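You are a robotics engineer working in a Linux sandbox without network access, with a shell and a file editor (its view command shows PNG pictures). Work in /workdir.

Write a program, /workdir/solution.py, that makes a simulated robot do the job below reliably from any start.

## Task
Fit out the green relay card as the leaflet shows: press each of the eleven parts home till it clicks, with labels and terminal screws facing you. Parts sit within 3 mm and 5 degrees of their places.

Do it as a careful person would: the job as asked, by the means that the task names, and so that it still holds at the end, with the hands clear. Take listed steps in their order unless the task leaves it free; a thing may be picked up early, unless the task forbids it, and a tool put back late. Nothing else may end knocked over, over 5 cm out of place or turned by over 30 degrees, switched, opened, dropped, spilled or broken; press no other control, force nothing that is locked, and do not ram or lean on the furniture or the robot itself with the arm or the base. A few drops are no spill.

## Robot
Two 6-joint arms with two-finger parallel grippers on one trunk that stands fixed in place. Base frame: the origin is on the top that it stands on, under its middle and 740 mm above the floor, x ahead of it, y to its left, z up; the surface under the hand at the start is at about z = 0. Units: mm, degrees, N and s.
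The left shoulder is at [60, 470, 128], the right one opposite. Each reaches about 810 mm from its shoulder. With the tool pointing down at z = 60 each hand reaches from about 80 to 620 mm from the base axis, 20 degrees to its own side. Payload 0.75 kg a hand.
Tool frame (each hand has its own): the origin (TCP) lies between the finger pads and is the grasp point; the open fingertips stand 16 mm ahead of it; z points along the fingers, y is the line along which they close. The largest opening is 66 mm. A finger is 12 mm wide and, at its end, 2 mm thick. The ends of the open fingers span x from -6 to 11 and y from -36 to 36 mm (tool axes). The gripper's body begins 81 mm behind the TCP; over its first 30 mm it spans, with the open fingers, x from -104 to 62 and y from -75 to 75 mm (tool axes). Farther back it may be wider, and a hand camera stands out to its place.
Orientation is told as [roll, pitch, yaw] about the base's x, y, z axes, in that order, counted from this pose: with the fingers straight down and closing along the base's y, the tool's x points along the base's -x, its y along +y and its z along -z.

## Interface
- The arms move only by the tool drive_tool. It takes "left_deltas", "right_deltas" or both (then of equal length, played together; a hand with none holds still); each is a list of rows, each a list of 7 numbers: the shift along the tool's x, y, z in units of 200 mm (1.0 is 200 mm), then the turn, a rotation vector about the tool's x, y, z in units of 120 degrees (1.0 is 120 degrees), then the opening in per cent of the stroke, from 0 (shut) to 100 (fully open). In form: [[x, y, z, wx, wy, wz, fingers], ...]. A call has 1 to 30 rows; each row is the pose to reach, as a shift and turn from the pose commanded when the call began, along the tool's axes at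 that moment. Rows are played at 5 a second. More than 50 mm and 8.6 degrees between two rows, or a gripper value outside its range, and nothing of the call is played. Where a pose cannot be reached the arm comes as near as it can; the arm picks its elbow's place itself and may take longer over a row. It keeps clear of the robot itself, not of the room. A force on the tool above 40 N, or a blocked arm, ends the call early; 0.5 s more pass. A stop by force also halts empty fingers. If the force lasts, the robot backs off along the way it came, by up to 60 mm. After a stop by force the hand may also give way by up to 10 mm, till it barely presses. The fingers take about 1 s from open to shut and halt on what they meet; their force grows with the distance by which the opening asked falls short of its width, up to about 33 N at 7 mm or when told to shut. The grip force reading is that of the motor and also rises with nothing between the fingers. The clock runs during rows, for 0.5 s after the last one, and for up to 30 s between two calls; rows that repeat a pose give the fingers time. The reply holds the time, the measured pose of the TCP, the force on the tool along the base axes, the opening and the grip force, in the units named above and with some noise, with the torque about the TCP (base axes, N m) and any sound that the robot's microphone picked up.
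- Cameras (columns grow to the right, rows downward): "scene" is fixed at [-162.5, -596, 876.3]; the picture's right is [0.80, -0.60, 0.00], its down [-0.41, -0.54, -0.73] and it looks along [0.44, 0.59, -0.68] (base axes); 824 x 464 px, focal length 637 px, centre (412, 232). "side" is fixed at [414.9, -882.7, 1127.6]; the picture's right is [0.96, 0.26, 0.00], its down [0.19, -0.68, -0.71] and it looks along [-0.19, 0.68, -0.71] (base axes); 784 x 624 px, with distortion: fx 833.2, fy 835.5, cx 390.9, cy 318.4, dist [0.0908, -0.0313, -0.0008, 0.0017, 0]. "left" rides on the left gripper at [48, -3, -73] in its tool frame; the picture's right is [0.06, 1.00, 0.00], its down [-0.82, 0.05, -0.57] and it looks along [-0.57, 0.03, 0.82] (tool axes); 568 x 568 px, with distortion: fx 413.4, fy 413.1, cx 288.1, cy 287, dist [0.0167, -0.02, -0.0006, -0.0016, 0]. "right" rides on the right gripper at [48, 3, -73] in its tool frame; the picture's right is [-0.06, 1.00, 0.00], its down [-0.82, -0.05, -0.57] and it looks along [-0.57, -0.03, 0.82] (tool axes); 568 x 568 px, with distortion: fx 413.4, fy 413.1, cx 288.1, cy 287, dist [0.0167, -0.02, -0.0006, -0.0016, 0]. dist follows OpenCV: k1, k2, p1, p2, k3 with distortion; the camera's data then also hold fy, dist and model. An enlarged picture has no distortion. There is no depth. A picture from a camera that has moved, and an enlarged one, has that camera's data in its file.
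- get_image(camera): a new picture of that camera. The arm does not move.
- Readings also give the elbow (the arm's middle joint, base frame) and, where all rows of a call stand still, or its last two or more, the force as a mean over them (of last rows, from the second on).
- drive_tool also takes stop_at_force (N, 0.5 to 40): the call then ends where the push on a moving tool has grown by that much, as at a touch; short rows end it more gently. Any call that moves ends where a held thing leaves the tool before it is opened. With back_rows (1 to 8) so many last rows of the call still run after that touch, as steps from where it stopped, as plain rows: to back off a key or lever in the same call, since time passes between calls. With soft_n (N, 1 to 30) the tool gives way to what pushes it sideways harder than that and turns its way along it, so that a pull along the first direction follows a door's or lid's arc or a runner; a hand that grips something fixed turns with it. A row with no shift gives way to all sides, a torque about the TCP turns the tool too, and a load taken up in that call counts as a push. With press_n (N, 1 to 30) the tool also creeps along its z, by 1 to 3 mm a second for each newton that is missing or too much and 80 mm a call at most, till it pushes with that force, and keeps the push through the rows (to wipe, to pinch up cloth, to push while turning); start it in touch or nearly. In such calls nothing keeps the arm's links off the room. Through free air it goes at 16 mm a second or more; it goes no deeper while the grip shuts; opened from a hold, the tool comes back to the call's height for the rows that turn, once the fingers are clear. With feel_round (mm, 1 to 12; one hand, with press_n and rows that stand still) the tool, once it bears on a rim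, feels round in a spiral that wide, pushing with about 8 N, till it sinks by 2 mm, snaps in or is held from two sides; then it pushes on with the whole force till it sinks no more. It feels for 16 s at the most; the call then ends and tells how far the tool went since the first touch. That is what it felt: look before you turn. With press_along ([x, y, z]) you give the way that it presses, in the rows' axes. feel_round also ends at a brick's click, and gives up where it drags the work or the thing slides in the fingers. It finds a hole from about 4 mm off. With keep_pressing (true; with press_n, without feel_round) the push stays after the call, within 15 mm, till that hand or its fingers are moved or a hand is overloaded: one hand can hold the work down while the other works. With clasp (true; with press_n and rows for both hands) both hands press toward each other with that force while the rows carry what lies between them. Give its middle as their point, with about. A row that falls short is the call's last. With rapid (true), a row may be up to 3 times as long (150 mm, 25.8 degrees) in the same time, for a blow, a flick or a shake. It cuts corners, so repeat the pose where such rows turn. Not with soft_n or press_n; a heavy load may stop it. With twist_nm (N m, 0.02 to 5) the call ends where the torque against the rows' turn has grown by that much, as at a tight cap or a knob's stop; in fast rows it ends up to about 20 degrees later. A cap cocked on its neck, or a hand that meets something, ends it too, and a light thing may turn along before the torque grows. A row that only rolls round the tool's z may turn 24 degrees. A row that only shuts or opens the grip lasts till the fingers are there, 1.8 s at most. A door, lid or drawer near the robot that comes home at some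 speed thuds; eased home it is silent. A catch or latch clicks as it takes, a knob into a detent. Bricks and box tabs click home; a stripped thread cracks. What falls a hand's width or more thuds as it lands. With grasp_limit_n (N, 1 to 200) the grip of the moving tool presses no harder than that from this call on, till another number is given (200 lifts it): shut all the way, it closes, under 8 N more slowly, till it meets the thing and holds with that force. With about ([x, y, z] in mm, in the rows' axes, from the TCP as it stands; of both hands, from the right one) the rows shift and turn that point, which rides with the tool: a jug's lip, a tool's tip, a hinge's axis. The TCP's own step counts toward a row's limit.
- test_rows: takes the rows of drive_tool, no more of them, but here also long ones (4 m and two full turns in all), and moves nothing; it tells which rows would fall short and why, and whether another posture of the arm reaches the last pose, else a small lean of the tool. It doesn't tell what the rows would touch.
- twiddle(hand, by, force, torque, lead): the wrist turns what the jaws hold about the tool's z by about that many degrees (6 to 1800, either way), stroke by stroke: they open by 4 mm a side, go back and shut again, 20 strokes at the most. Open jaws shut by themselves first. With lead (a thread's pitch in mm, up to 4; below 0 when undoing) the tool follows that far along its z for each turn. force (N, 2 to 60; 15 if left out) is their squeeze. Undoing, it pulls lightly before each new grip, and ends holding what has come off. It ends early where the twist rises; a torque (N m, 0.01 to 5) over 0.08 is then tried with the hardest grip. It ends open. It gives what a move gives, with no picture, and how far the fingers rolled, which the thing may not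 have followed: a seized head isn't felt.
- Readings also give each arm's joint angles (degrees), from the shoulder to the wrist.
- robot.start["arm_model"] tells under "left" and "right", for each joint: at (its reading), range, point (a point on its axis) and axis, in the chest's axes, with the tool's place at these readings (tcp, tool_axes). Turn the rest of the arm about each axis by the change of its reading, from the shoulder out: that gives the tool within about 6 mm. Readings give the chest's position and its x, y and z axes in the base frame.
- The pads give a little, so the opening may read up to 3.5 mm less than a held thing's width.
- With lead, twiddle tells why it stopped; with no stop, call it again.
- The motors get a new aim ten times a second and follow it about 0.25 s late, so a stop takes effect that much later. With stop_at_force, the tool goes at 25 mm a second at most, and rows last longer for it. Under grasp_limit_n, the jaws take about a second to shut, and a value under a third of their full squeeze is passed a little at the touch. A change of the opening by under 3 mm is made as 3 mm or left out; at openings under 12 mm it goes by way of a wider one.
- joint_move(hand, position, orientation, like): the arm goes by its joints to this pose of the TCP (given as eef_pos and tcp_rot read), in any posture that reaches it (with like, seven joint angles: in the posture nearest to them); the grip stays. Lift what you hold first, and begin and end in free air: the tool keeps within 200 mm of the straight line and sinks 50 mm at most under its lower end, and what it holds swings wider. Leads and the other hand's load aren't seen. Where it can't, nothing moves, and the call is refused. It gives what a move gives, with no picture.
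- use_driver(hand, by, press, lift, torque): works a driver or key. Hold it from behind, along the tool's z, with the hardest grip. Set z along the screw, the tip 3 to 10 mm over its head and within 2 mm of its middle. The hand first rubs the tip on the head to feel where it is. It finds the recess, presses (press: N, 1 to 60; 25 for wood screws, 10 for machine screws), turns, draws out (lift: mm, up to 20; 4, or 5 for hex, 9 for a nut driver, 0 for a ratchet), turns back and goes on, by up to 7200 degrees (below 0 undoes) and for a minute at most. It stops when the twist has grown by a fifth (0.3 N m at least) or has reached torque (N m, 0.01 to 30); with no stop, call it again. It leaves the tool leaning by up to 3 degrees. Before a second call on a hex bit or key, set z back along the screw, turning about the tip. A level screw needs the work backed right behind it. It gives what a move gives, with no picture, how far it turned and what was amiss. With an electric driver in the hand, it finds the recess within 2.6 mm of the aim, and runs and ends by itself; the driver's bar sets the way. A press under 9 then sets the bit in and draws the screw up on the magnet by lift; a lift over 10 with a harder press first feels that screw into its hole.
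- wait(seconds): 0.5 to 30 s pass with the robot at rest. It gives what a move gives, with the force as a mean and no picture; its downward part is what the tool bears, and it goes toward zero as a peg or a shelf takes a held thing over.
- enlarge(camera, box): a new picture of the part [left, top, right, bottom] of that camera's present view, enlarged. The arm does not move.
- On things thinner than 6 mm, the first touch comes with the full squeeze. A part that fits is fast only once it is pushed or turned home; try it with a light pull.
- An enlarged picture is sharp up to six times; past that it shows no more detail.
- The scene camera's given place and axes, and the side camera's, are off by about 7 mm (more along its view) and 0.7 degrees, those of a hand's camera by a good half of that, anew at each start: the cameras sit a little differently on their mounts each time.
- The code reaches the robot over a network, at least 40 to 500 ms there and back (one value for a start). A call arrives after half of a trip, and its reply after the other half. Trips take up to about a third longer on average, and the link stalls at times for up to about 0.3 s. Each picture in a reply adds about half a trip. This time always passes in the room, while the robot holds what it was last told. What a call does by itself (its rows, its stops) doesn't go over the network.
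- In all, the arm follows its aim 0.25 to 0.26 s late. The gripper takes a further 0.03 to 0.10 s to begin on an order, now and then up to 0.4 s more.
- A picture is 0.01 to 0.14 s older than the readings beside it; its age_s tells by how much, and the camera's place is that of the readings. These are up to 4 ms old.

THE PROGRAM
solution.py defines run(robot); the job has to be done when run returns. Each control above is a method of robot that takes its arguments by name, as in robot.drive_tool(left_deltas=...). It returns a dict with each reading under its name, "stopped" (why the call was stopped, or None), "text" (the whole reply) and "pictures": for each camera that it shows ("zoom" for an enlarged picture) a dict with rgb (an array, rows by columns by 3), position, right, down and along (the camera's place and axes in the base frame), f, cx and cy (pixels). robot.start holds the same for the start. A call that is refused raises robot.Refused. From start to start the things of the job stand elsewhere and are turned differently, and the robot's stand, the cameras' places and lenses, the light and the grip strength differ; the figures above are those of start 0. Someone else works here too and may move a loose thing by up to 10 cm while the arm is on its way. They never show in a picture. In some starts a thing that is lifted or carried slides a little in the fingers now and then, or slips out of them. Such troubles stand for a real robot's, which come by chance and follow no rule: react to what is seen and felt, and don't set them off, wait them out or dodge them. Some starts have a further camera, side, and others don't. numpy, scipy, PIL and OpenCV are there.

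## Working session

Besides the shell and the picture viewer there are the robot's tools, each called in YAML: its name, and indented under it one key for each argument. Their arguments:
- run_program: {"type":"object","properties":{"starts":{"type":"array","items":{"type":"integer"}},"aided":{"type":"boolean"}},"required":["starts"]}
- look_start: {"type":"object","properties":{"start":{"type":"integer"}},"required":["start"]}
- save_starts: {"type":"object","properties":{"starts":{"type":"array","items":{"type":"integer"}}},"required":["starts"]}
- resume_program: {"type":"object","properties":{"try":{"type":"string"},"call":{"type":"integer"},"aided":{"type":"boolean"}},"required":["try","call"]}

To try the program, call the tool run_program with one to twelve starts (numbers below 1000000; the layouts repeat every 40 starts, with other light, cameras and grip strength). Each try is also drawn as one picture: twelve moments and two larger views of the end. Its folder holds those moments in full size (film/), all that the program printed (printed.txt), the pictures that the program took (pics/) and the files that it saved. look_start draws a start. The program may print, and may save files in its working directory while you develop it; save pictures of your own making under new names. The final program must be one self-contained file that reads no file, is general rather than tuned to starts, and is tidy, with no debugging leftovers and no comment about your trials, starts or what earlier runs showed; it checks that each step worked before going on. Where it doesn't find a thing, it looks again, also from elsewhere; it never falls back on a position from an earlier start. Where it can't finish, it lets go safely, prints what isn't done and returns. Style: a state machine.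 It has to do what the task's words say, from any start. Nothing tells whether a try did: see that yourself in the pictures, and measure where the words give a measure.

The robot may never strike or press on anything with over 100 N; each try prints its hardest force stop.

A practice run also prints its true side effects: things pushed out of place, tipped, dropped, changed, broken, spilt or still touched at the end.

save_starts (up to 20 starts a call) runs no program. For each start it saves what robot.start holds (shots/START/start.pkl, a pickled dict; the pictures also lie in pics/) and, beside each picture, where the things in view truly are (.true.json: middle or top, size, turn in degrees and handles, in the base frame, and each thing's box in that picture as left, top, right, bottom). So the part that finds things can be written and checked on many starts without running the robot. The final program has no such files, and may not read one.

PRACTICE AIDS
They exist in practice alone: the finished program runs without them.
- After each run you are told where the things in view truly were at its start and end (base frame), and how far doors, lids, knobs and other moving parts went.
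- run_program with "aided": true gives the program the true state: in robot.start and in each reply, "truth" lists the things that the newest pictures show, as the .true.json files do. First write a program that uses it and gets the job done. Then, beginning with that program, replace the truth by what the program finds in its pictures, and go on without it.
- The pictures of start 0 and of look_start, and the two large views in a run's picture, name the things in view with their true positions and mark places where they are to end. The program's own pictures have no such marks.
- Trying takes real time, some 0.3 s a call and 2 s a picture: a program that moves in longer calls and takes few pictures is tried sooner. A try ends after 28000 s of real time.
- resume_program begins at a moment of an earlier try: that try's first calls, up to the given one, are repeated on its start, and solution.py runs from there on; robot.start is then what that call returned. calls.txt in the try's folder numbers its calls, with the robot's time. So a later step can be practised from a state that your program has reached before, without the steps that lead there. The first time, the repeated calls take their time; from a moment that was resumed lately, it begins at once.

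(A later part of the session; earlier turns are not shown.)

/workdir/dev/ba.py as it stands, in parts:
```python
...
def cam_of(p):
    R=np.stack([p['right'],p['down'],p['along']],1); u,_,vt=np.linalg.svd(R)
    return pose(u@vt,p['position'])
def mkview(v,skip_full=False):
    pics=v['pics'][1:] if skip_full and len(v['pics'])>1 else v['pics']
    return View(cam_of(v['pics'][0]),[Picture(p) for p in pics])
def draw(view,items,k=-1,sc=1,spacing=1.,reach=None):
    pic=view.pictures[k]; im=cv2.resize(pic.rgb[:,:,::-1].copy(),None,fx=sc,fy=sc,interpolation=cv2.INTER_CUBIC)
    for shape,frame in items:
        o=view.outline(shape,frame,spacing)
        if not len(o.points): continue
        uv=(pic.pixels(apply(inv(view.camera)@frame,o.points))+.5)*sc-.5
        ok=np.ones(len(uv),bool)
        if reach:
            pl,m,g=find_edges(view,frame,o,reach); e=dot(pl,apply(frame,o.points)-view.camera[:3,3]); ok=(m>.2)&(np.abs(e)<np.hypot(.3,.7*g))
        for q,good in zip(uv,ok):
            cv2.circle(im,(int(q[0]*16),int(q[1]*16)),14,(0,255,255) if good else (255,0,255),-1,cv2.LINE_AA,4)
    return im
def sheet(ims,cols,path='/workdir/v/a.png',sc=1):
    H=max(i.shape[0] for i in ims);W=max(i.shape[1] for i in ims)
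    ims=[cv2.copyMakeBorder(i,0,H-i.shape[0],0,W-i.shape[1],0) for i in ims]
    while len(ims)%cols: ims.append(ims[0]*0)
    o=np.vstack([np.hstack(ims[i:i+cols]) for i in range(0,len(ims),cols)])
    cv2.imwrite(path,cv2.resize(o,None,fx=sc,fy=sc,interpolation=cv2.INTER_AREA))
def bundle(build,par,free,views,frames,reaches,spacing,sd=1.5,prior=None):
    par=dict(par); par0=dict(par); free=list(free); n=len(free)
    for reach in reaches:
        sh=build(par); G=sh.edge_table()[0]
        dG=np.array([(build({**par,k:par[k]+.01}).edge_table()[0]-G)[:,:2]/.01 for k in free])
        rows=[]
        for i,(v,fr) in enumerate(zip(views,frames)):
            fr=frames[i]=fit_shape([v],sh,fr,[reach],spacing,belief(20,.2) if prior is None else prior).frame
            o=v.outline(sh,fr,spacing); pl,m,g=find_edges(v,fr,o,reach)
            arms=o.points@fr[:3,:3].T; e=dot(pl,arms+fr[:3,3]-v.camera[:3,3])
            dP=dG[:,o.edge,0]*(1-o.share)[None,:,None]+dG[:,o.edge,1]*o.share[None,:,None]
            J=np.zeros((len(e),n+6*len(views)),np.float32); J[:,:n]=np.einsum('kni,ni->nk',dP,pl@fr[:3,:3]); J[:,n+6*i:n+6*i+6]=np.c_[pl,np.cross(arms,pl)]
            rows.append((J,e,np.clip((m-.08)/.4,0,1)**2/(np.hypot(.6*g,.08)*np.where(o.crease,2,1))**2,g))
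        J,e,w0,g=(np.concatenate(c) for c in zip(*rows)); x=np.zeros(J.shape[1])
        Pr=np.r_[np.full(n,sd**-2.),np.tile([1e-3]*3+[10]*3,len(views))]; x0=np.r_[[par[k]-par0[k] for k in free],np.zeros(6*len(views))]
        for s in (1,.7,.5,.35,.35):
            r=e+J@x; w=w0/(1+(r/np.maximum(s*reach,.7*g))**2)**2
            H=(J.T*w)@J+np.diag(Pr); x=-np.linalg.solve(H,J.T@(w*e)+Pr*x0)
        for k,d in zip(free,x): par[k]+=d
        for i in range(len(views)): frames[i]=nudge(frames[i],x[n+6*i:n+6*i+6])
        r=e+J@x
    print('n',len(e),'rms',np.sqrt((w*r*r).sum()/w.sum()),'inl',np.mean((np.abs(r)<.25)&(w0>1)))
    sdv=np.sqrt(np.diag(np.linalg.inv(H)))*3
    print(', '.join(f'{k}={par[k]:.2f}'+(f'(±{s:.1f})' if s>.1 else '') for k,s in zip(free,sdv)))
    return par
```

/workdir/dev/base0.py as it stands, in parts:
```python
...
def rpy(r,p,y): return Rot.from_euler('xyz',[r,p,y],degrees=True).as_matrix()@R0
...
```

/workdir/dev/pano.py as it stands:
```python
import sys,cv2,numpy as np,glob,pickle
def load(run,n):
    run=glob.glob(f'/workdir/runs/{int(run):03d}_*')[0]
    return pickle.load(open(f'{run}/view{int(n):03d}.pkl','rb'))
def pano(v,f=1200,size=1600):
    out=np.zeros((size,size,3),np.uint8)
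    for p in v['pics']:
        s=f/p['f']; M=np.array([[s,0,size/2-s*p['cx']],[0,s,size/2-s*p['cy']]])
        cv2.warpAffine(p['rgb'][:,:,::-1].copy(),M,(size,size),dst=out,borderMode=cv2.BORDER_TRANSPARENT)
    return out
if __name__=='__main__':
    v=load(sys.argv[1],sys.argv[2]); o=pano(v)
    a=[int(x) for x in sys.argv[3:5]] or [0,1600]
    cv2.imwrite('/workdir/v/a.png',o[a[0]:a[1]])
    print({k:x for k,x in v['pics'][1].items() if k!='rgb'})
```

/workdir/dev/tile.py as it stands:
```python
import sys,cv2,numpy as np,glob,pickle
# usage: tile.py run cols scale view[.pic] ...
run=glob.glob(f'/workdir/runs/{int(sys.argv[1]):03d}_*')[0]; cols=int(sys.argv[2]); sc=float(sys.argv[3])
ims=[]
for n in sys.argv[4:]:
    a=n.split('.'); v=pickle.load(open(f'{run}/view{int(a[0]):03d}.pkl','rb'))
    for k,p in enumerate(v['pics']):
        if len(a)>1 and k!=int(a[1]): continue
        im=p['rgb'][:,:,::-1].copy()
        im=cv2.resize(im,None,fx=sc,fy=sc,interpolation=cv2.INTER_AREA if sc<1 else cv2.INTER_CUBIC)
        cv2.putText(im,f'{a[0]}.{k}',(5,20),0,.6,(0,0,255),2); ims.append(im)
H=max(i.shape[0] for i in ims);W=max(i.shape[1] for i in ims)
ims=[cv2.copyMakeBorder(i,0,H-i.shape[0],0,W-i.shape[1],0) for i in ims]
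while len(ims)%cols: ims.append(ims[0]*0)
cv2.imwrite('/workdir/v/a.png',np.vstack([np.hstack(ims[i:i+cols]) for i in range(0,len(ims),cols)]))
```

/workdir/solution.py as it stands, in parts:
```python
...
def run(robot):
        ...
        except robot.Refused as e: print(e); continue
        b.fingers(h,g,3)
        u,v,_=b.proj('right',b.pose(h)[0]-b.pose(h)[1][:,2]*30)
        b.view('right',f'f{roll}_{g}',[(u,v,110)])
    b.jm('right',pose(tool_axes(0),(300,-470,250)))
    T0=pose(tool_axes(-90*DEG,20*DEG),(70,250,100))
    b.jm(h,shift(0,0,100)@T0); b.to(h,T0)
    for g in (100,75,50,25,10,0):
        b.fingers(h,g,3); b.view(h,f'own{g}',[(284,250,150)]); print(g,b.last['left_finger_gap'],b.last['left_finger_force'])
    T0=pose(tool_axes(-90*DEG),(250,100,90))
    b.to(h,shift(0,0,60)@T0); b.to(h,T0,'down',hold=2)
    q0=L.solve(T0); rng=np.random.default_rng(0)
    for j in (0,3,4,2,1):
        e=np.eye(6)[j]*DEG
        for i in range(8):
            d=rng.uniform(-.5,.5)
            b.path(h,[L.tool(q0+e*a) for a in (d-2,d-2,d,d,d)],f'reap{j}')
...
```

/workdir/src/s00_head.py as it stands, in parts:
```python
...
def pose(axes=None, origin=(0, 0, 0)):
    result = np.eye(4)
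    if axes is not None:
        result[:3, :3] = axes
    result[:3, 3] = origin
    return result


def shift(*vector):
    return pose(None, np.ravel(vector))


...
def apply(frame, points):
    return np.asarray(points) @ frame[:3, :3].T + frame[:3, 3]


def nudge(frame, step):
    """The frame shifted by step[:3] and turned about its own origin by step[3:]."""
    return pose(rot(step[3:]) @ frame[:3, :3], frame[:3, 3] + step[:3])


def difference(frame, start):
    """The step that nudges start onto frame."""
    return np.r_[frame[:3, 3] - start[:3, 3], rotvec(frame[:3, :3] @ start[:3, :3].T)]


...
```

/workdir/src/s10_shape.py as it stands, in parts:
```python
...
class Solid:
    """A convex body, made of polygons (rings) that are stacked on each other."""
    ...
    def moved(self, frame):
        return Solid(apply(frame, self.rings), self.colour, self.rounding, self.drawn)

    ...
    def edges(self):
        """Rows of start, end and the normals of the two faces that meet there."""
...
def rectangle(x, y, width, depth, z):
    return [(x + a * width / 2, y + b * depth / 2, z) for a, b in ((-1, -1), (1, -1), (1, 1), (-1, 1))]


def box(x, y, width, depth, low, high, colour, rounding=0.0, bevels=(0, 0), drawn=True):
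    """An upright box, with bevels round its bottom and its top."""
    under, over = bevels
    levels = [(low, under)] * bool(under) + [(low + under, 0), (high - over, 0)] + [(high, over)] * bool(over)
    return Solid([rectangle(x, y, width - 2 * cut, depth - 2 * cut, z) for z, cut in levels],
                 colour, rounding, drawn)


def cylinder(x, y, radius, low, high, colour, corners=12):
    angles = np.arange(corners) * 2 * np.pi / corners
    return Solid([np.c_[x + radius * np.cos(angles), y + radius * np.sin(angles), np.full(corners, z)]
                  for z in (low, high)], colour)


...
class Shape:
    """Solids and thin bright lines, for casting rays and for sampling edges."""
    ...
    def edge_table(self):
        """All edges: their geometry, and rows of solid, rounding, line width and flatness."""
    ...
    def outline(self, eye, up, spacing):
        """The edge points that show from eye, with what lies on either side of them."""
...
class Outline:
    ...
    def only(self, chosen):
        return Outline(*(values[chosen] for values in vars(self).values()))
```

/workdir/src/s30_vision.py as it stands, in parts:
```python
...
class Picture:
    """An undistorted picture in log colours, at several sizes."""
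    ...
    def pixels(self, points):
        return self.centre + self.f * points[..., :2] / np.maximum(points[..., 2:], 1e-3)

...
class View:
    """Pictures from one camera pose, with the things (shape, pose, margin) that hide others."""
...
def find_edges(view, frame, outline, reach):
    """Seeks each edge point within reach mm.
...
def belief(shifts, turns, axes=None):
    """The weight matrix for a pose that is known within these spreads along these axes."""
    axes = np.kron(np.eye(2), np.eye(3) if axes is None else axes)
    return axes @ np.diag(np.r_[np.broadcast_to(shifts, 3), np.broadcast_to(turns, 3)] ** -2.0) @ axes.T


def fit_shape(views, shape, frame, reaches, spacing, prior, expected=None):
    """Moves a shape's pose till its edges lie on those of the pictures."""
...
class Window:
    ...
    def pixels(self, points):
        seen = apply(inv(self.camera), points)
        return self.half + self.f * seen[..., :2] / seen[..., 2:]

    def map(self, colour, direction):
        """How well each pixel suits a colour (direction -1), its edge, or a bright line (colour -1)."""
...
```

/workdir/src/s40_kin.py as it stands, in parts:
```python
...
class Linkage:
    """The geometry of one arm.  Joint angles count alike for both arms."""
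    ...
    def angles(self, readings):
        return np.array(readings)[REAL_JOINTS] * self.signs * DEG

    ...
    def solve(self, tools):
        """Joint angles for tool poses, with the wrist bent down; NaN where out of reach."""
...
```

View /workdir/v/a.png

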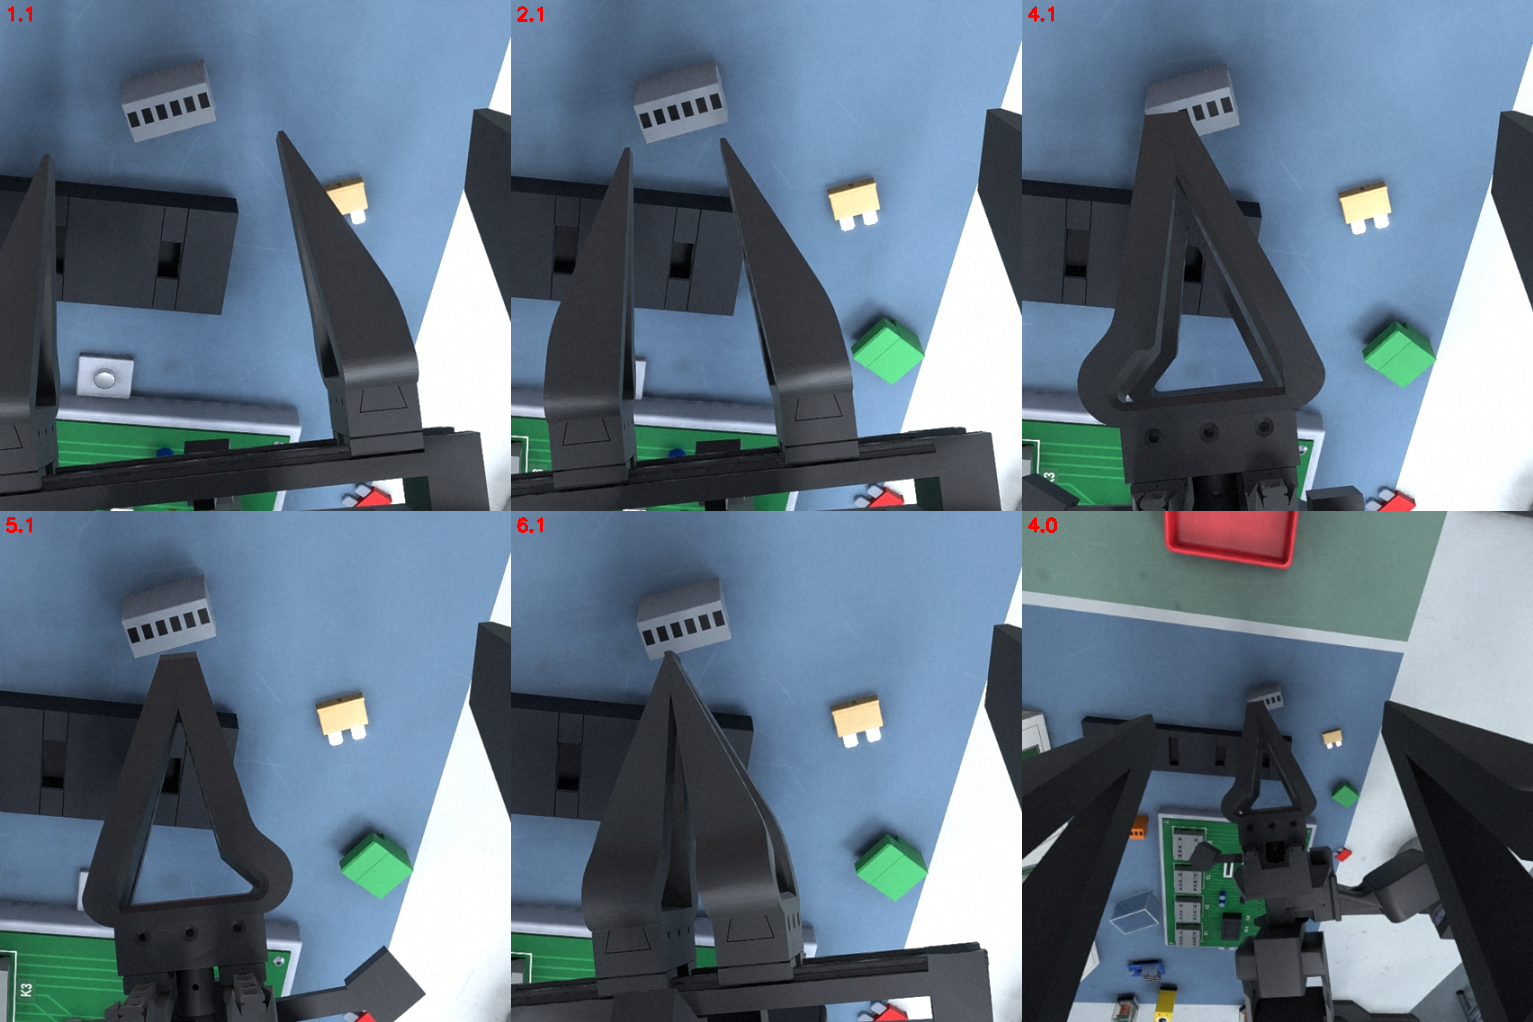

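```bash
cd /workdir/dev; cat > an4.py <<'EOF'
from base1 import *
st=pickle.load(open('/workdir/shots/0/start.pkl','rb')); L=Linkage(st['arm_model']['left'],st['chest position'])
log=pickle.load(open('/workdir/runs/009_start0/log.pkl','rb'))
prev=None
for e in log:
    if len(e)<8 or e[6]!='left': continue
    r=e[4]; T=pose(rpy(*r['left_tcp_rot']),r['left_eef_pos']); q=L.solve(T); qr=L.angles(r['left_joint angles']); qc=L.solve(e[7]); tag=e[5]
    if tag[:5] in('reap0','dith0','reap4','dith4','dith1') or tag[:6] in ('pulse0',): print(tag,(qr-qc)/DEG,(q-qr)/DEG,(T-e[7])[:3,3],r['time_s'])
EOF
python an4.py
```

```text
reap0 [-0.13  0.82  0.24  0.1  -0.06  0.11] [-0.02  0.04  0.01  0.01  0.03 -0.06] [-1.48  1.34 -7.4 ] 55.3
reap0 [-0.26  0.82  0.24  0.1  -0.06 -0.19] [ 0.07  0.06 -0.03  0.01  0.04  0.03] [-1.71  1.06 -7.4 ] 57.0
reap0 [-0.23  0.82  0.24  0.1   0.04 -0.19] [ 0.06  0.06 -0.04  0.   -0.04 -0.09] [-1.63  1.11 -7.3 ] 58.6
reap0 [-0.31  0.82  0.14  0.1   0.04 -0.29] [-0.    0.07  0.02  0.   -0.02 -0.05] [-2.47  0.59 -7.2 ] 60.3
reap0 [-0.31  0.82  0.24  0.1   0.04 -0.19] [ 0.08 -0.02  0.06 -0.04 -0.15  0.06] [-2.12  0.96 -7.2 ] 62.0
reap0 [-0.11  0.82  0.24  0.2   0.04 -0.19] [-0.04 -0.04  0.06  0.   -0.09 -0.01] [-1.26  1.62 -7.1 ] 63.7
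reap0 [0.   0.82 0.24 0.2  0.04 0.01] [ 0.04  0.04 -0.06 -0.09 -0.01 -0.  ] [-0.19  1.85 -7.1 ] 65.4
reap0 [0.08 0.82 0.24 0.2  0.14 0.01] [-0.01 -0.03  0.07 -0.09 -0.17 -0.06] [-0.28  2.34 -7.2 ] 67.0
dith0 [-0.04  0.82  0.24  0.2   0.14 -0.09] [ 0.03  0.03 -0.05 -0.04 -0.01 -0.04] [-0.58  2.06 -7.  ] 70.2
dith0 [-0.13  0.82  0.24  0.2   0.14 -0.09] [ 0.02 -0.01  0.02 -0.04 -0.05 -0.04] [-1.3   1.95 -7.1 ] 73.3
dith0 [-0.11  0.82  0.24  0.2   0.14 -0.29] [-0.02 -0.    0.01 -0.05 -0.04  0.02] [-1.44  1.85 -7.1 ] 76.3
dith0 [-0.2   0.82  0.34  0.2   0.04 -0.09] [ 0.02 -0.01 -0.03 -0.04 -0.01 -0.04] [-1.78  1.84 -7.4 ] 79.4
dith0 [-0.05  0.82  0.04  0.2   0.64 -0.09] [-0.03 -0.05  0.05 -0.04 -0.12  0.  ] [-1.4   2.51 -6.  ] 82.5
dith0 [-0.13  0.82  0.04  0.1   0.54 -0.19] [-0.01  0.02 -0.01  0.01 -0.11 -0.05] [-1.58  1.74 -6.2 ] 85.6
dith0 [-0.12  0.82  0.24  0.1   0.04 -0.09] [ 0.01 -0.02  0.01 -0.04 -0.11 -0.02] [-1.38  1.24 -7.  ] 88.7
dith0 [-0.27  0.82  0.54  0.1   0.04 -0.09] [ 0.03 -0.04  0.04  0.01 -0.1  -0.01] [-2.8   2.57 -8.4 ] 91.8
pulse0_0.4 [-0.03  0.82  0.54  0.1   0.04 -0.09] [ 0.04 -0.03 -0.    0.01 -0.07 -0.01] [-1.18  3.24 -8.3 ] 93.2
pulse0_0.5 [ 0.06  0.82  0.44  0.1   0.04 -0.09] [-0.02 -0.01  0.05  0.01 -0.04  0.03] [-0.92  3.22 -8.2 ] 94.7
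pulse0_0.6 [ 0.12  0.82  0.44  0.1   0.04 -0.09] [-0.03 -0.05  0.11  0.01 -0.06 -0.08] [-0.65  3.6  -8.2 ] 96.2
pulse0_0.7 [-0.07  0.82  0.44  0.1   0.04 -0.19] [-0.   -0.03  0.05  0.01 -0.03 -0.05] [-1.67  2.89 -8.1 ] 97.7
pulse0_0.8 [ 0.1   0.82  0.44  0.1   0.04 -0.19] [-0.03 -0.03  0.03  0.01 -0.01  0.02] [-0.69  3.33 -8.  ] 99.2
pulse0_0.9 [ 0.13  0.82  0.34  0.1   0.14 -0.19] [-0.05 -0.03  0.12 -0.04 -0.18  0.02] [-0.67  2.99 -7.9 ] 100.7
pulse0_1 [-0.15  0.82  0.34  0.1   0.14 -0.19] [ 0.02 -0.01  0.02  0.01 -0.02 -0.02] [-1.87  2.44 -7.6 ] 102.1
pulse0_1.2 [ 0.08  0.82  0.24  0.1   0.24 -0.09] [-0.02 -0.02  0.1   0.01 -0.08 -0.06] [-0.65  3.05 -7.4 ] 103.6
pulse0_-0.4 [-0.08  0.82  0.24  0.1   0.24  0.01] [-0.06  0.01  0.02  0.01 -0.04 -0.01] [-1.84  2.15 -7.3 ] 105.0
pulse0_-0.5 [-0.24  0.82  0.24  0.1   0.24 -0.09] [ 0.    0.06 -0.05  0.01 -0.02 -0.04] [-2.31  1.62 -7.3 ] 106.5
pulse0_-0.6 [-0.3   0.82  0.14  0.1   0.24  0.01] [ 0.05  0.02  0.07  0.01  0.   -0.1 ] [-2.49  1.68 -7.1 ] 108.0
pulse0_-0.7 [-0.35  0.82  0.14  0.1   0.24 -0.19] [-0.01  0.02  0.03  0.01  0.04 -0.05] [-3.13  1.3  -6.9 ] 109.5
pulse0_-0.8 [-0.29  0.82  0.14  0.1   0.24 -0.19] [ 0.04  0.08 -0.02  0.01  0.03 -0.  ] [-2.29  1.44 -7.1 ] 111.0
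pulse0_-0.9 [-0.24  0.82  0.14  0.1   0.24 -0.19] [-0.03  0.06 -0.01  0.01  0.04  0.02] [-2.47  1.42 -7.  ] 112.5
pulse0_-1 [-0.27  0.82  0.14  0.1   0.24 -0.19] [-0.    0.07  0.02  0.01  0.01 -0.05] [-2.48  1.47 -7.2 ] 114.0
pulse0_-1.2 [-0.2   0.82  0.14  0.1   0.24 -0.09] [ 0.04  0.05  0.04  0.01  0.01 -0.01] [-1.79  1.91 -7.1 ] 115.5
reap4 [-0.09  0.72  0.34  0.   -0.19 -0.09] [ 0.03  0.07 -0.01  0.05 -0.02  0.01] [-0.98  1.33 -7.3 ] 181.0
reap4 [-0.09  0.72  0.34  0.   -0.28 -0.09] [ 0.    0.07 -0.01  0.06 -0.08 -0.02] [-0.95  0.81 -7.3 ] 182.7
reap4 [-0.09  0.72  0.34  0.1  -0.39 -0.09] [ 0.03  0.06 -0.02  0.05 -0.03 -0.03] [-0.36  0.82 -7.2 ] 184.4
reap4 [ 0.01  0.72  0.34 -0.1  -0.17  0.21] [ 0.03  0.05 -0.02  0.01 -0.01 -0.04] [-0.8   1.49 -7.1 ] 186.1
reap4 [ 0.11  0.72  0.34  0.   -0.25  0.31] [-0.05  0.03  0.   -0.03 -0.03 -0.04] [-0.42  1.44 -7.1 ] 187.7
reap4 [ 0.11  0.72  0.34  0.   -0.05  0.21] [ 0.    0.06 -0.03  0.02 -0.09 -0.01] [-0.08  1.99 -7.1 ] 189.4
reap4 [ 0.01  0.72  0.24  0.1  -0.39  0.01] [ 0.08  0.03  0.07  0.01 -0.03  0.03] [ 0.49  1.15 -6.91] 191.1
reap4 [0.01 0.72 0.24 0.   0.18 0.01] [ 0.07  0.04  0.02 -0.04 -0.04 -0.02] [-0.73  2.44 -6.8 ] 192.8
dith4 [-0.09  0.72  0.24  0.1  -0.03 -0.19] [ 0.02  0.04  0.05  0.01 -0.02 -0.03] [-1.09  1.68 -6.9 ] 195.8
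dith4 [-0.09  0.72  0.24  0.1   0.02 -0.19] [-0.01  0.05  0.06  0.   -0.06 -0.05] [-1.28  1.65 -7.  ] 198.9
dith4 [0.11 0.72 0.34 0.   0.25 0.21] [-0.05  0.04 -0.    0.02 -0.1  -0.07] [-0.95  2.81 -7.1 ] 201.9
dith4 [0.11 0.72 0.24 0.1  0.1  0.01] [-0.03  0.05  0.04 -0.04 -0.   -0.06] [-0.46  2.5  -6.9 ] 205.0
dith4 [ 0.11  0.72  0.24 -0.1  -0.05 -0.09] [-0.02  0.01  0.12 -0.04 -0.08  0.03] [-0.77  1.94 -7.  ] 208.1
dith4 [ 0.01  0.72  0.34  0.1   0.05 -0.09] [ 0.04  0.08 -0.04  0.01 -0.02 -0.01] [-0.48  2.39 -7.2 ] 211.2
dith4 [0.01 0.72 0.24 0.1  0.21 0.11] [ 0.01  0.07  0.05  0.06 -0.08 -0.05] [-0.63  2.65 -7.1 ] 214.3
dith4 [ 0.01  0.72  0.34  0.   -0.08 -0.09] [-0.03  0.07 -0.04  0.01 -0.02 -0.04] [-1.    1.62 -7.2 ] 217.4
dith1 [ 0.11  0.88  0.64  0.2   0.04 -0.09] [-0.03  0.02  0.04 -0.09 -0.04  0.02] [-1.22  4.34 -9.73] 321.6
dith1 [ 0.01  0.76  0.64  0.1   0.14 -0.19] [ 0.05 -0.04  0.   -0.04 -0.09  0.01] [-1.46  4.12 -8.3 ] 324.7
dith1 [0.11 1.02 0.54 0.2  0.24 0.01] [ 0.03 -0.05  0.08 -0.08 -0.09 -0.02] [ -0.9   4.8 -10. ] 327.8
dith1 [-0.09  1.09  0.54  0.2  -0.16 -0.29] [ 0.02 -0.04  0.07  0.05 -0.09 -0.08] [ -1.22   3.04 -10.54] 330.9
dith1 [-0.09  1.    0.54  0.2   0.04 -0.09] [ 0.04 -0.05  0.08  0.01 -0.03 -0.05] [-1.66  3.83 -9.83] 333.9
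dith1 [0.01 0.92 0.44 0.1  0.34 0.11] [-0.01  0.   -0.01  0.03 -0.   -0.08] [-1.64  3.99 -8.71] 337.0
dith1 [-0.09  1.07  0.54  0.2  -0.16 -0.19] [ 0.06 -0.04 -0.02 -0.03 -0.01  0.09] [-1.16  2.92 -9.94] 340.1
dith1 [0.01 1.06 0.54 0.1  0.14 0.01] [ 0.05 -0.06  0.06  0.01 -0.18 -0.1 ] [ -1.11   3.82 -10.09] 343.1
```

```bash
cd /workdir; python dev/tile.py 9 3 0.9 8.0 10.0 12.1 5.0 1.0 7.0
```

```text
(no output)
```

View /workdir/v/a.png

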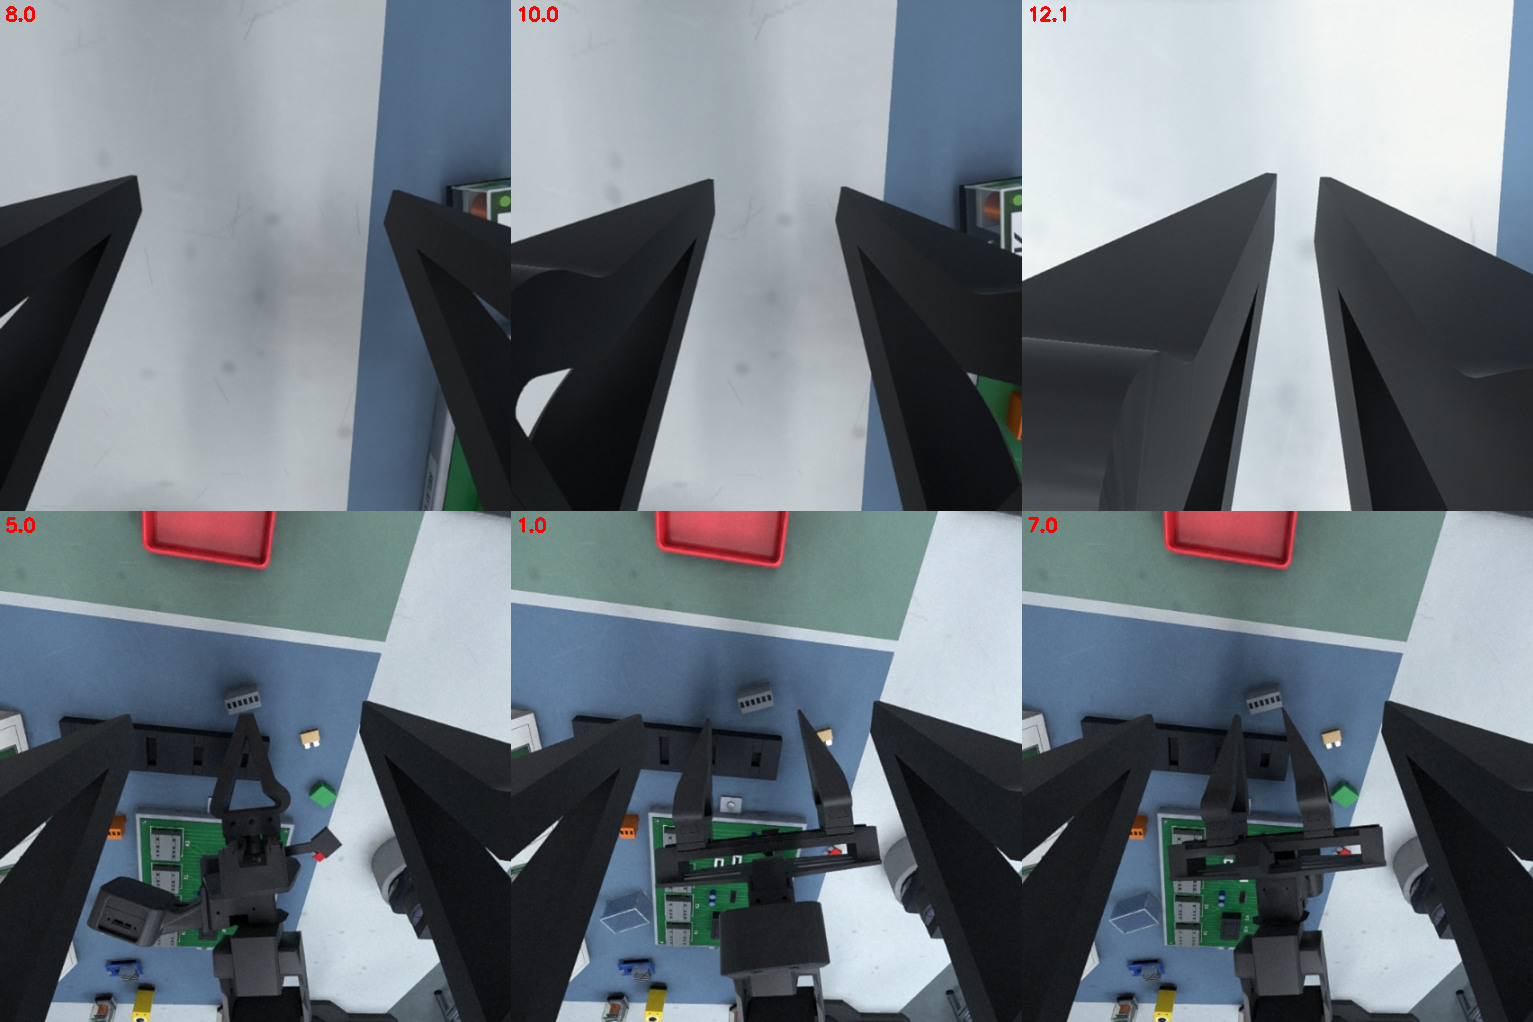

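```bash
cd /workdir/dev; cat > ba_finger.py <<'EOF'
from ba import *
from base0 import rpy
def build(p,gap):
    h=gap/2; S=[]
    for s in (1,-1):
        rings=[[(xa,s*(h+i),z),(xb,s*(h+i),z),(xb,s*(h+o),z),(xa,s*(h+o),z)] for z,xa,xb,i,o in
               ((p['z0'],p['xa0'],p['xb0'],p['i0'],p['o0']),(-36,p['xa1'],p['xb1'],p['i1'],p['o1']))]
        S.append(Solid(rings,'black'))
        xa2=p['xa1']+(p['xa1']-p['xa0'])*22/52
        rings=[[(xa,s*(h+i),z),(xb,s*(h+i),z),(xb,s*(h+o),z),(xa,s*(h+o),z)] for z,xa,xb,i,o in
               ((-36,p['xa1'],p['xb1'],p['i1'],p['o1']),(-43,p['xa1']-2,28,p['i1']+.4,24),(-58,xa2,28,p['i1']+1.2,24))]
        S.append(Solid(rings,'black',drawn=False))
    return Shape(S)
V=[load(9,n) for n in range(8,13)]
st=V[0]['state']; T=pose(rpy(*st['left_tcp_rot']),st['left_eef_pos']); M=inv(T)@cam_of(V[0]['pics'][0]); print(M)
M=shift(0,-1.7,.3)@M
views=[mkview(v) for v in V]; gaps=[v['state']['left_finger_gap'] for v in V]
for v in views: v.camera=M
p=dict(z0=16,xa0=-3.5,xb0=7.5,i0=0,o0=2,xa1=-19,xb1=21,i1=2.7,o1=21); keys=list(p); p0=dict(p); F=np.eye(4)
for reach in (4,3,2,1,1,.6,.6):
    Js=[];es=[];ws=[]
    for v,g in zip(views,gaps):
        sh=build(p,g); G=sh.edge_table()[0]; dG=np.array([(build({**p,k:p[k]+.01},g).edge_table()[0]-G)[:,:2]/.01 for k in keys])
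        o=v.outline(sh,F,.5); o=o.only(~o.crease&(o.outside==UNKNOWN)); pl,m,gr=find_edges(v,F,o,reach)
        arms=o.points@F[:3,:3].T; e=dot(pl,arms+F[:3,3]-M[:3,3])
        dP=dG[:,o.edge,0]*(1-o.share)[None,:,None]+dG[:,o.edge,1]*o.share[None,:,None]
        Js.append(np.c_[np.einsum('kni,ni->nk',dP,pl@F[:3,:3]),pl,np.cross(arms,pl)]); es.append(e); ws.append((m>.2)/(1+(e/reach*2)**2)**2*10)
    J,e,w=map(np.concatenate,(Js,es,ws)); Pr=np.r_[np.full(9,.5),[1,.01,1],[1e4]*3]; Pr[0]=100
    x0=np.r_[[p[k]-p0[k] for k in keys],difference(F,np.eye(4))]
    x=-np.linalg.solve((J.T*w)@J+np.diag(Pr),J.T@(w*e)+Pr*x0)
    for k,d in zip(keys,x): p[k]+=d
    F=nudge(F,x[9:]); print(np.sqrt((w*e*e).sum()/w.sum()))
print({k:round(float(v),2) for k,v in p.items()},difference(F,np.eye(4))*[1,1,1,57,57,57])
sheet([draw(views[i],[(build(p,gaps[i]),F)],k) for i,k in((0,0),(2,0),(4,1))],3,sc=.8)
EOF
python ba_finger.py
```

```text
[[  0.06  -0.82  -0.57  47.61]
 [  1.     0.05   0.03  -3.01]
 [  0.    -0.57   0.82 -73.03]
 [  0.     0.     0.     1.  ]]
0.8267638388278105
0.08353788033026784
0.044678033964703406
0.03929417700468621
0.03892605967642077
0.03625023736165696
0.03599501516555956
{'z0': 16.0, 'xa0': -1.44, 'xb0': 8.56, 'i0': -0.1, 'o0': 1.65, 'xa1': -20.1, 'xb1': 18.93, 'i1': 5.19, 'o1': 25.03} [-0.02 -0.34  0.91  0.52  0.36  0.12]
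```

View /workdir/v/a.png

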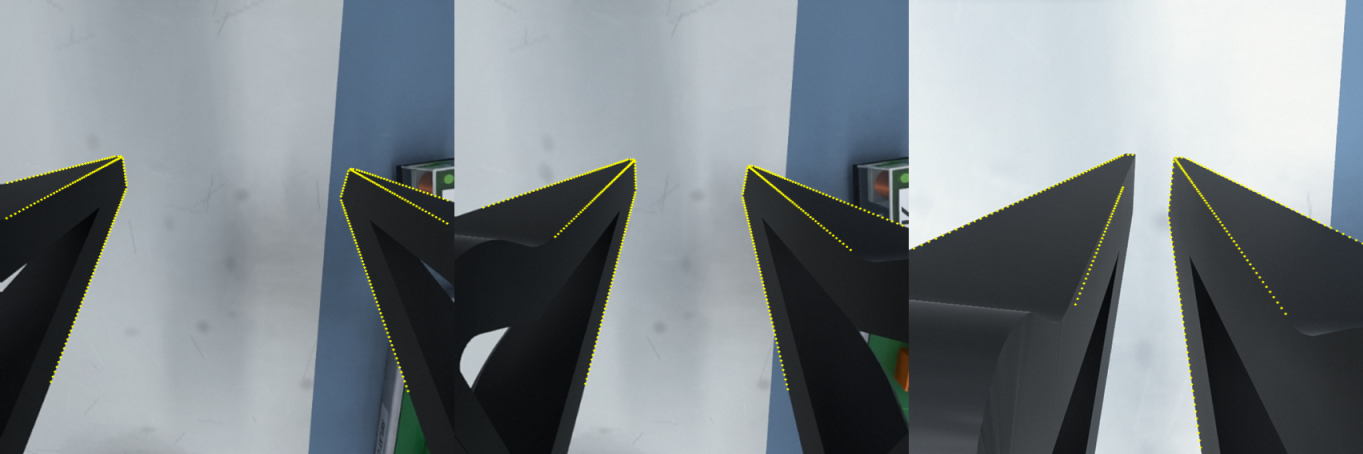

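```bash
cd /workdir/dev; cat > ov.py <<'EOF'
from ba import *
import pickle,json
def wire(im,p,solid,col):
    pic=Picture(p); C=cam_of(p)
    for e in solid.edges():
        a,b=pic.pixels(apply(inv(C),e[:2]))
        cv2.line(im,tuple((a*1.0).astype(int)),tuple((b*1.0).astype(int)),col,1,cv2.LINE_AA)
ims=[]
for s,c in((0,'side'),(0,'scene'),(3,'scene'),(5,'scene')):
    st=pickle.load(open(f'/workdir/shots/{s}/start.pkl','rb')); p=st['pictures'][c]; im=Picture(p).rgb[:,:,::-1].copy()
    tr=json.load(open(f'/workdir/shots/{s}/pics/000_{c}.true.json'))
    S=[cylinder(0,0,50,0,35,'black'),cylinder(0,0,40,35,110,'black',6),cylinder(0,0,20,110,700,'black',4)]
    for y in(470,-470): S+=[cylinder(60,y,105,0,12,'black'),cylinder(60,y,65,12,85,'black',6)]
    for t in tr:
        if t['name']=='leaflet':
            x,y,_=t['centre']; S.append(Solid([rectangle(x,y,193,420,0),rectangle(x+94,y,5,420,265)],'white'))
    for q in S: wire(im,p,q,(0,255,255))
    ims.append(im)
sheet(ims,2)
EOF
python ov.py
```

```text
Traceback (most recent call last):
  File "/workdir/dev/ov.py", line 15, in <module>
    if t['name']=='leaflet':
       ~^^^^^^^^
TypeError: string indices must be integers, not 'str'
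```

View /workdir/v/a.png

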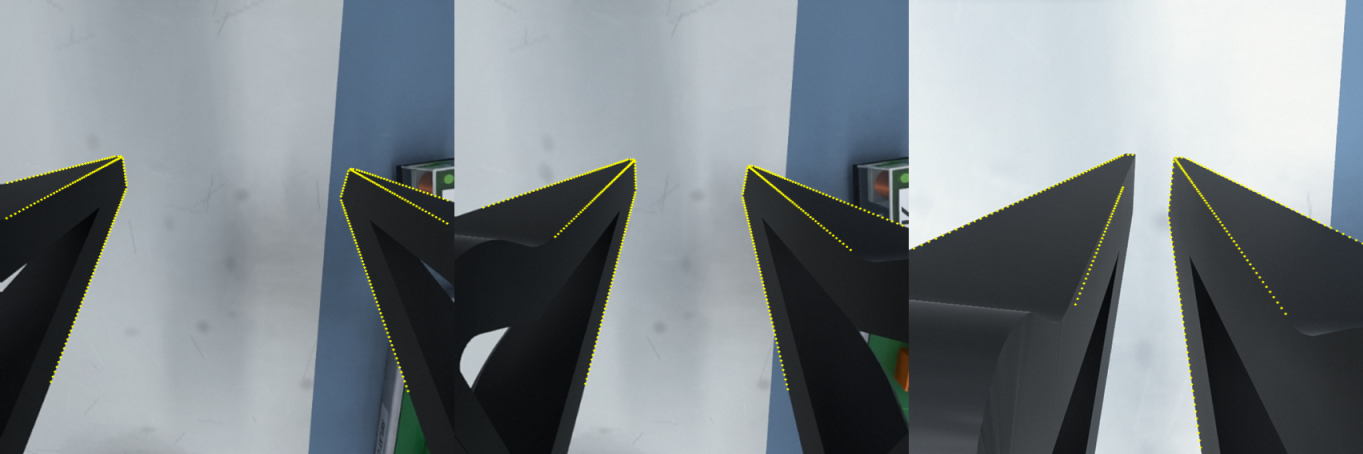

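```bash
cd /workdir/dev; sed -i "s/for t in tr:/for t in tr['things']:/" ov.py; python ov.py && echo ok
```

```text
ok
```

View /workdir/v/a.png

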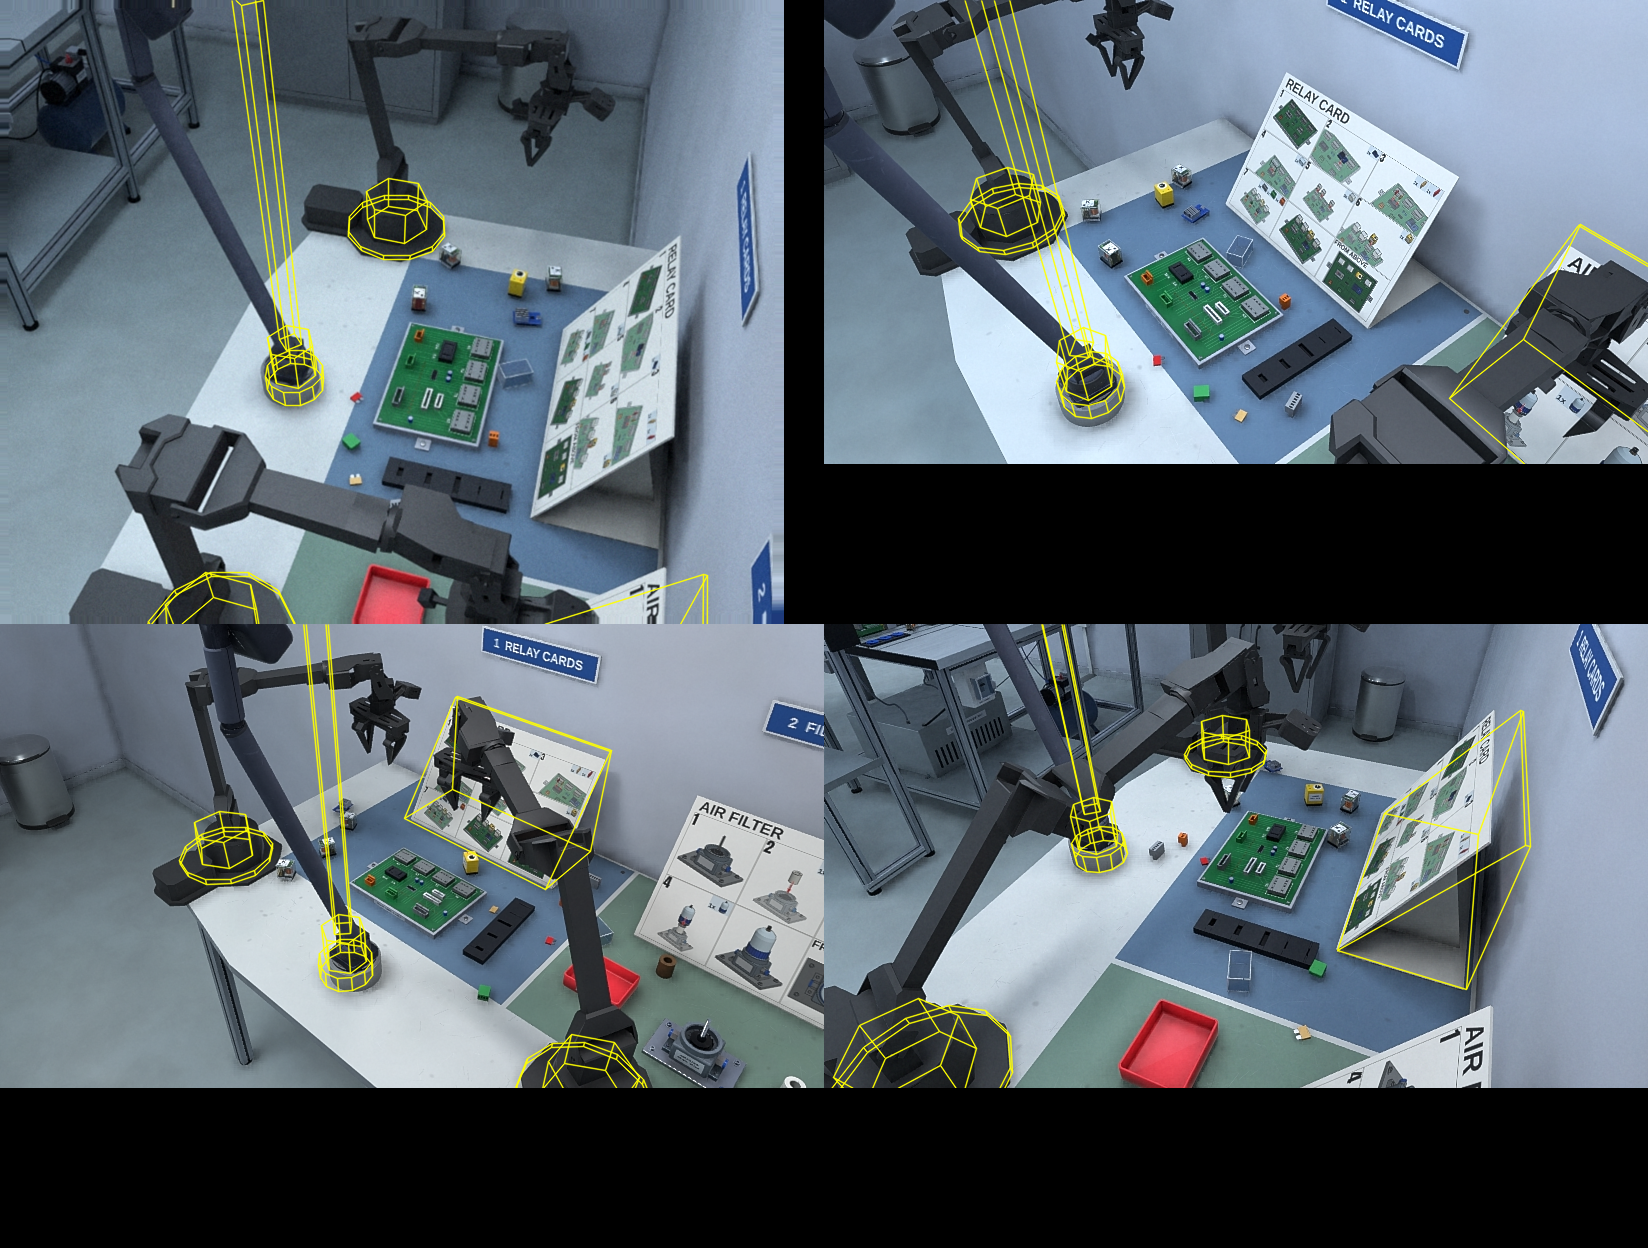

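```bash
cd /workdir
cat > src/s25_hand.py <<'EOF'
from s20_models import *


# ---------------------------------------------------------------- the gripper

TIP = np.array([3.5, 0, 16.5])
FULL_GAP = 66.0
FINGER_SECTIONS = np.array([  # z, the two ends along x, the inner and the outer face
    (TIP[2], -1.5, 8.5, 0, 1.7), (-36, -20.2, 19, 5.1, 25), (-45, -23.5, 28, 5.9, 27),
    (-58, -28, 28, 7.1, 27), (-81, -21, 21, 7.1, 27)])
HAND_BOXES = (  # the ends along x, the half width and the ends along z
    (-18, 18, 75, -110, -81), (-63, 35, 21, -145, -100), (-115, -63, 22, -145, -94),
    (42, 64, 12, -96, -73), (-35, 35, 28, -235, -145))


def finger_rings(gap, side, sections=FINGER_SECTIONS):
    return np.array([[(x, side * (gap / 2 + y), z) for x, y in ((a, inner), (b, inner), (b, outer), (a, outer))]
                     for z, a, b, inner, outer in sections])


def finger_shape(gap):
    return Shape([Solid(finger_rings(gap, side)[k:k + 2], 'black', drawn=k == 0)
                  for side in (-1, 1) for k in range(3)])


def grid_points(low, high, spacing):
    """Points on the faces of a box."""
    points = np.array(list(itertools.product(*(np.linspace(a, b, 2 + int((b - a) / spacing))
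                                               for a, b in zip(low, high)))))
    return points[((points == low) | (points == high)).any(1)]


def balls(points, radius):
    return np.c_[points, np.broadcast_to(radius, len(points))]


BODY_BALLS = balls(np.vstack([grid_points((a, -half, low), (b, half, high), 27)
                              for a, b, half, low, high in HAND_BOXES]), 5)


def finger_balls(gap):
    """Points on the fingers, each with the room that it needs."""
    depths = np.array([0, 2, 4.5, 7.5, 11, 15, 20, 26, 33, 42, 52, 62, 75])
    sections = np.array([np.interp(depths, TIP[2] - FINGER_SECTIONS[:, 0], column) for column in FINGER_SECTIONS.T]).T
    rings = np.vstack([finger_rings(gap, side, sections) for side in (-1, 1)])
    points = np.concatenate([rings, (rings[:, ::2] + rings[:, 1::2]) / 2], 1).reshape(-1, 3)
    return balls(points, 0.03 * (TIP[2] - points[:, 2]))


def hand_balls(gap):
    return np.vstack([finger_balls(gap), BODY_BALLS])
EOF
cd dev; cat > t_mount.py <<'EOF'
from ba import *
from s25_hand import *
from base0 import rpy
import pickle,time
print(len(BODY_BALLS),len(finger_balls(10)))
ims=[]
for s in range(40):
    st=pickle.load(open(f'/workdir/shots/{s}/start.pkl','rb')); o=[]
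    for h in('left','right'):
        T=pose(rpy(*st[h+'_tcp_rot']),st[h+'_eef_pos']); p=st['pictures'][h]; M=inv(T)@cam_of(p)
        v=View(np.eye(4),[Picture(p)]); sh=Shape([q.moved(inv(M)) for q in finger_shape(66).solids])
        f=fit_shape([v],sh,np.eye(4),[10,8,6,4,2,1,1],1,belief(5,.5*DEG))
        o+=[round(f.quality,2),difference(f.frame,np.eye(4))*[1,1,1,57,57,57]]
        if f.quality<.6: ims.append(draw(v,[(sh,f.frame)]))
    if s<12 or min(o[0],o[2])<.6: print(s,*o)
if ims: sheet(ims[:8],4,sc=.6)
EOF
python t_mount.py
```

```text
202 156
0 0.98 [ 2.3   0.09 -0.17  0.22 -0.34 -0.16] 0.92 [-5.05  1.29  9.34 -0.09  0.15  0.08]
1 0.83 [ 1.62  2.11 -1.09 -0.31  0.1  -0.02] 0.93 [-4.78 -2.1  -1.05  0.05  0.74 -0.09]
2 0.98 [ 2.48  2.43 -2.95  0.07  0.09  0.37] 0.78 [ 0.19 -2.36 -2.1  -0.01 -0.22  0.27]
3 0.96 [ 0.47  0.42 -2.79  0.17 -0.18  0.3 ] 0.97 [-1.84  1.97 -3.17  0.13  0.25  0.05]
4 0.95 [ 1.01 -3.4  -8.35  0.03 -0.37  0.25] 0.96 [-0.6   4.04  5.8  -0.18  0.5  -0.22]
5 0.97 [-1.82  0.94  7.91  0.11  0.1   0.06] 0.94 [ 2.41 -0.3   6.59  0.36  0.17 -0.28]
6 0.97 [ 3.78  0.21 -5.09 -0.04 -0.12  0.1 ] 0.93 [ 4.06  0.37 -3.7   0.07  0.22  0.05]
7 0.97 [ 0.11  2.58 -1.89  0.2  -0.05 -0.07] 0.92 [ 0.24  1.65  1.29  0.27  0.04 -0.33]
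8 0.98 [ 1.81 -2.24 -2.03 -0.02  0.22  0.34] 0.97 [-5.39 -0.53  4.62 -0.07 -0.06 -0.27]
9 0.94 [ 4.04  0.6   2.55  0.29 -0.05 -0.24] 0.97 [  2.28   3.04 -10.69   0.11   0.15  -0.25]
10 0.97 [-2.48  3.94 -7.03  0.02 -0.81 -0.02] 0.98 [ 0.78  2.99  6.17  0.06  0.15 -0.32]
11 0.97 [-1.62  1.31 10.04 -0.17 -0.23 -0.01] 0.95 [ 1.2  -1.53 -3.63  0.12 -0.21 -0.2 ]
36 0.96 [ 3.06 -2.88 12.39 -0.03 -0.08  0.26] 0.34 [ 2.5   6.88 -7.12 -0.2   0.21  0.29]
```

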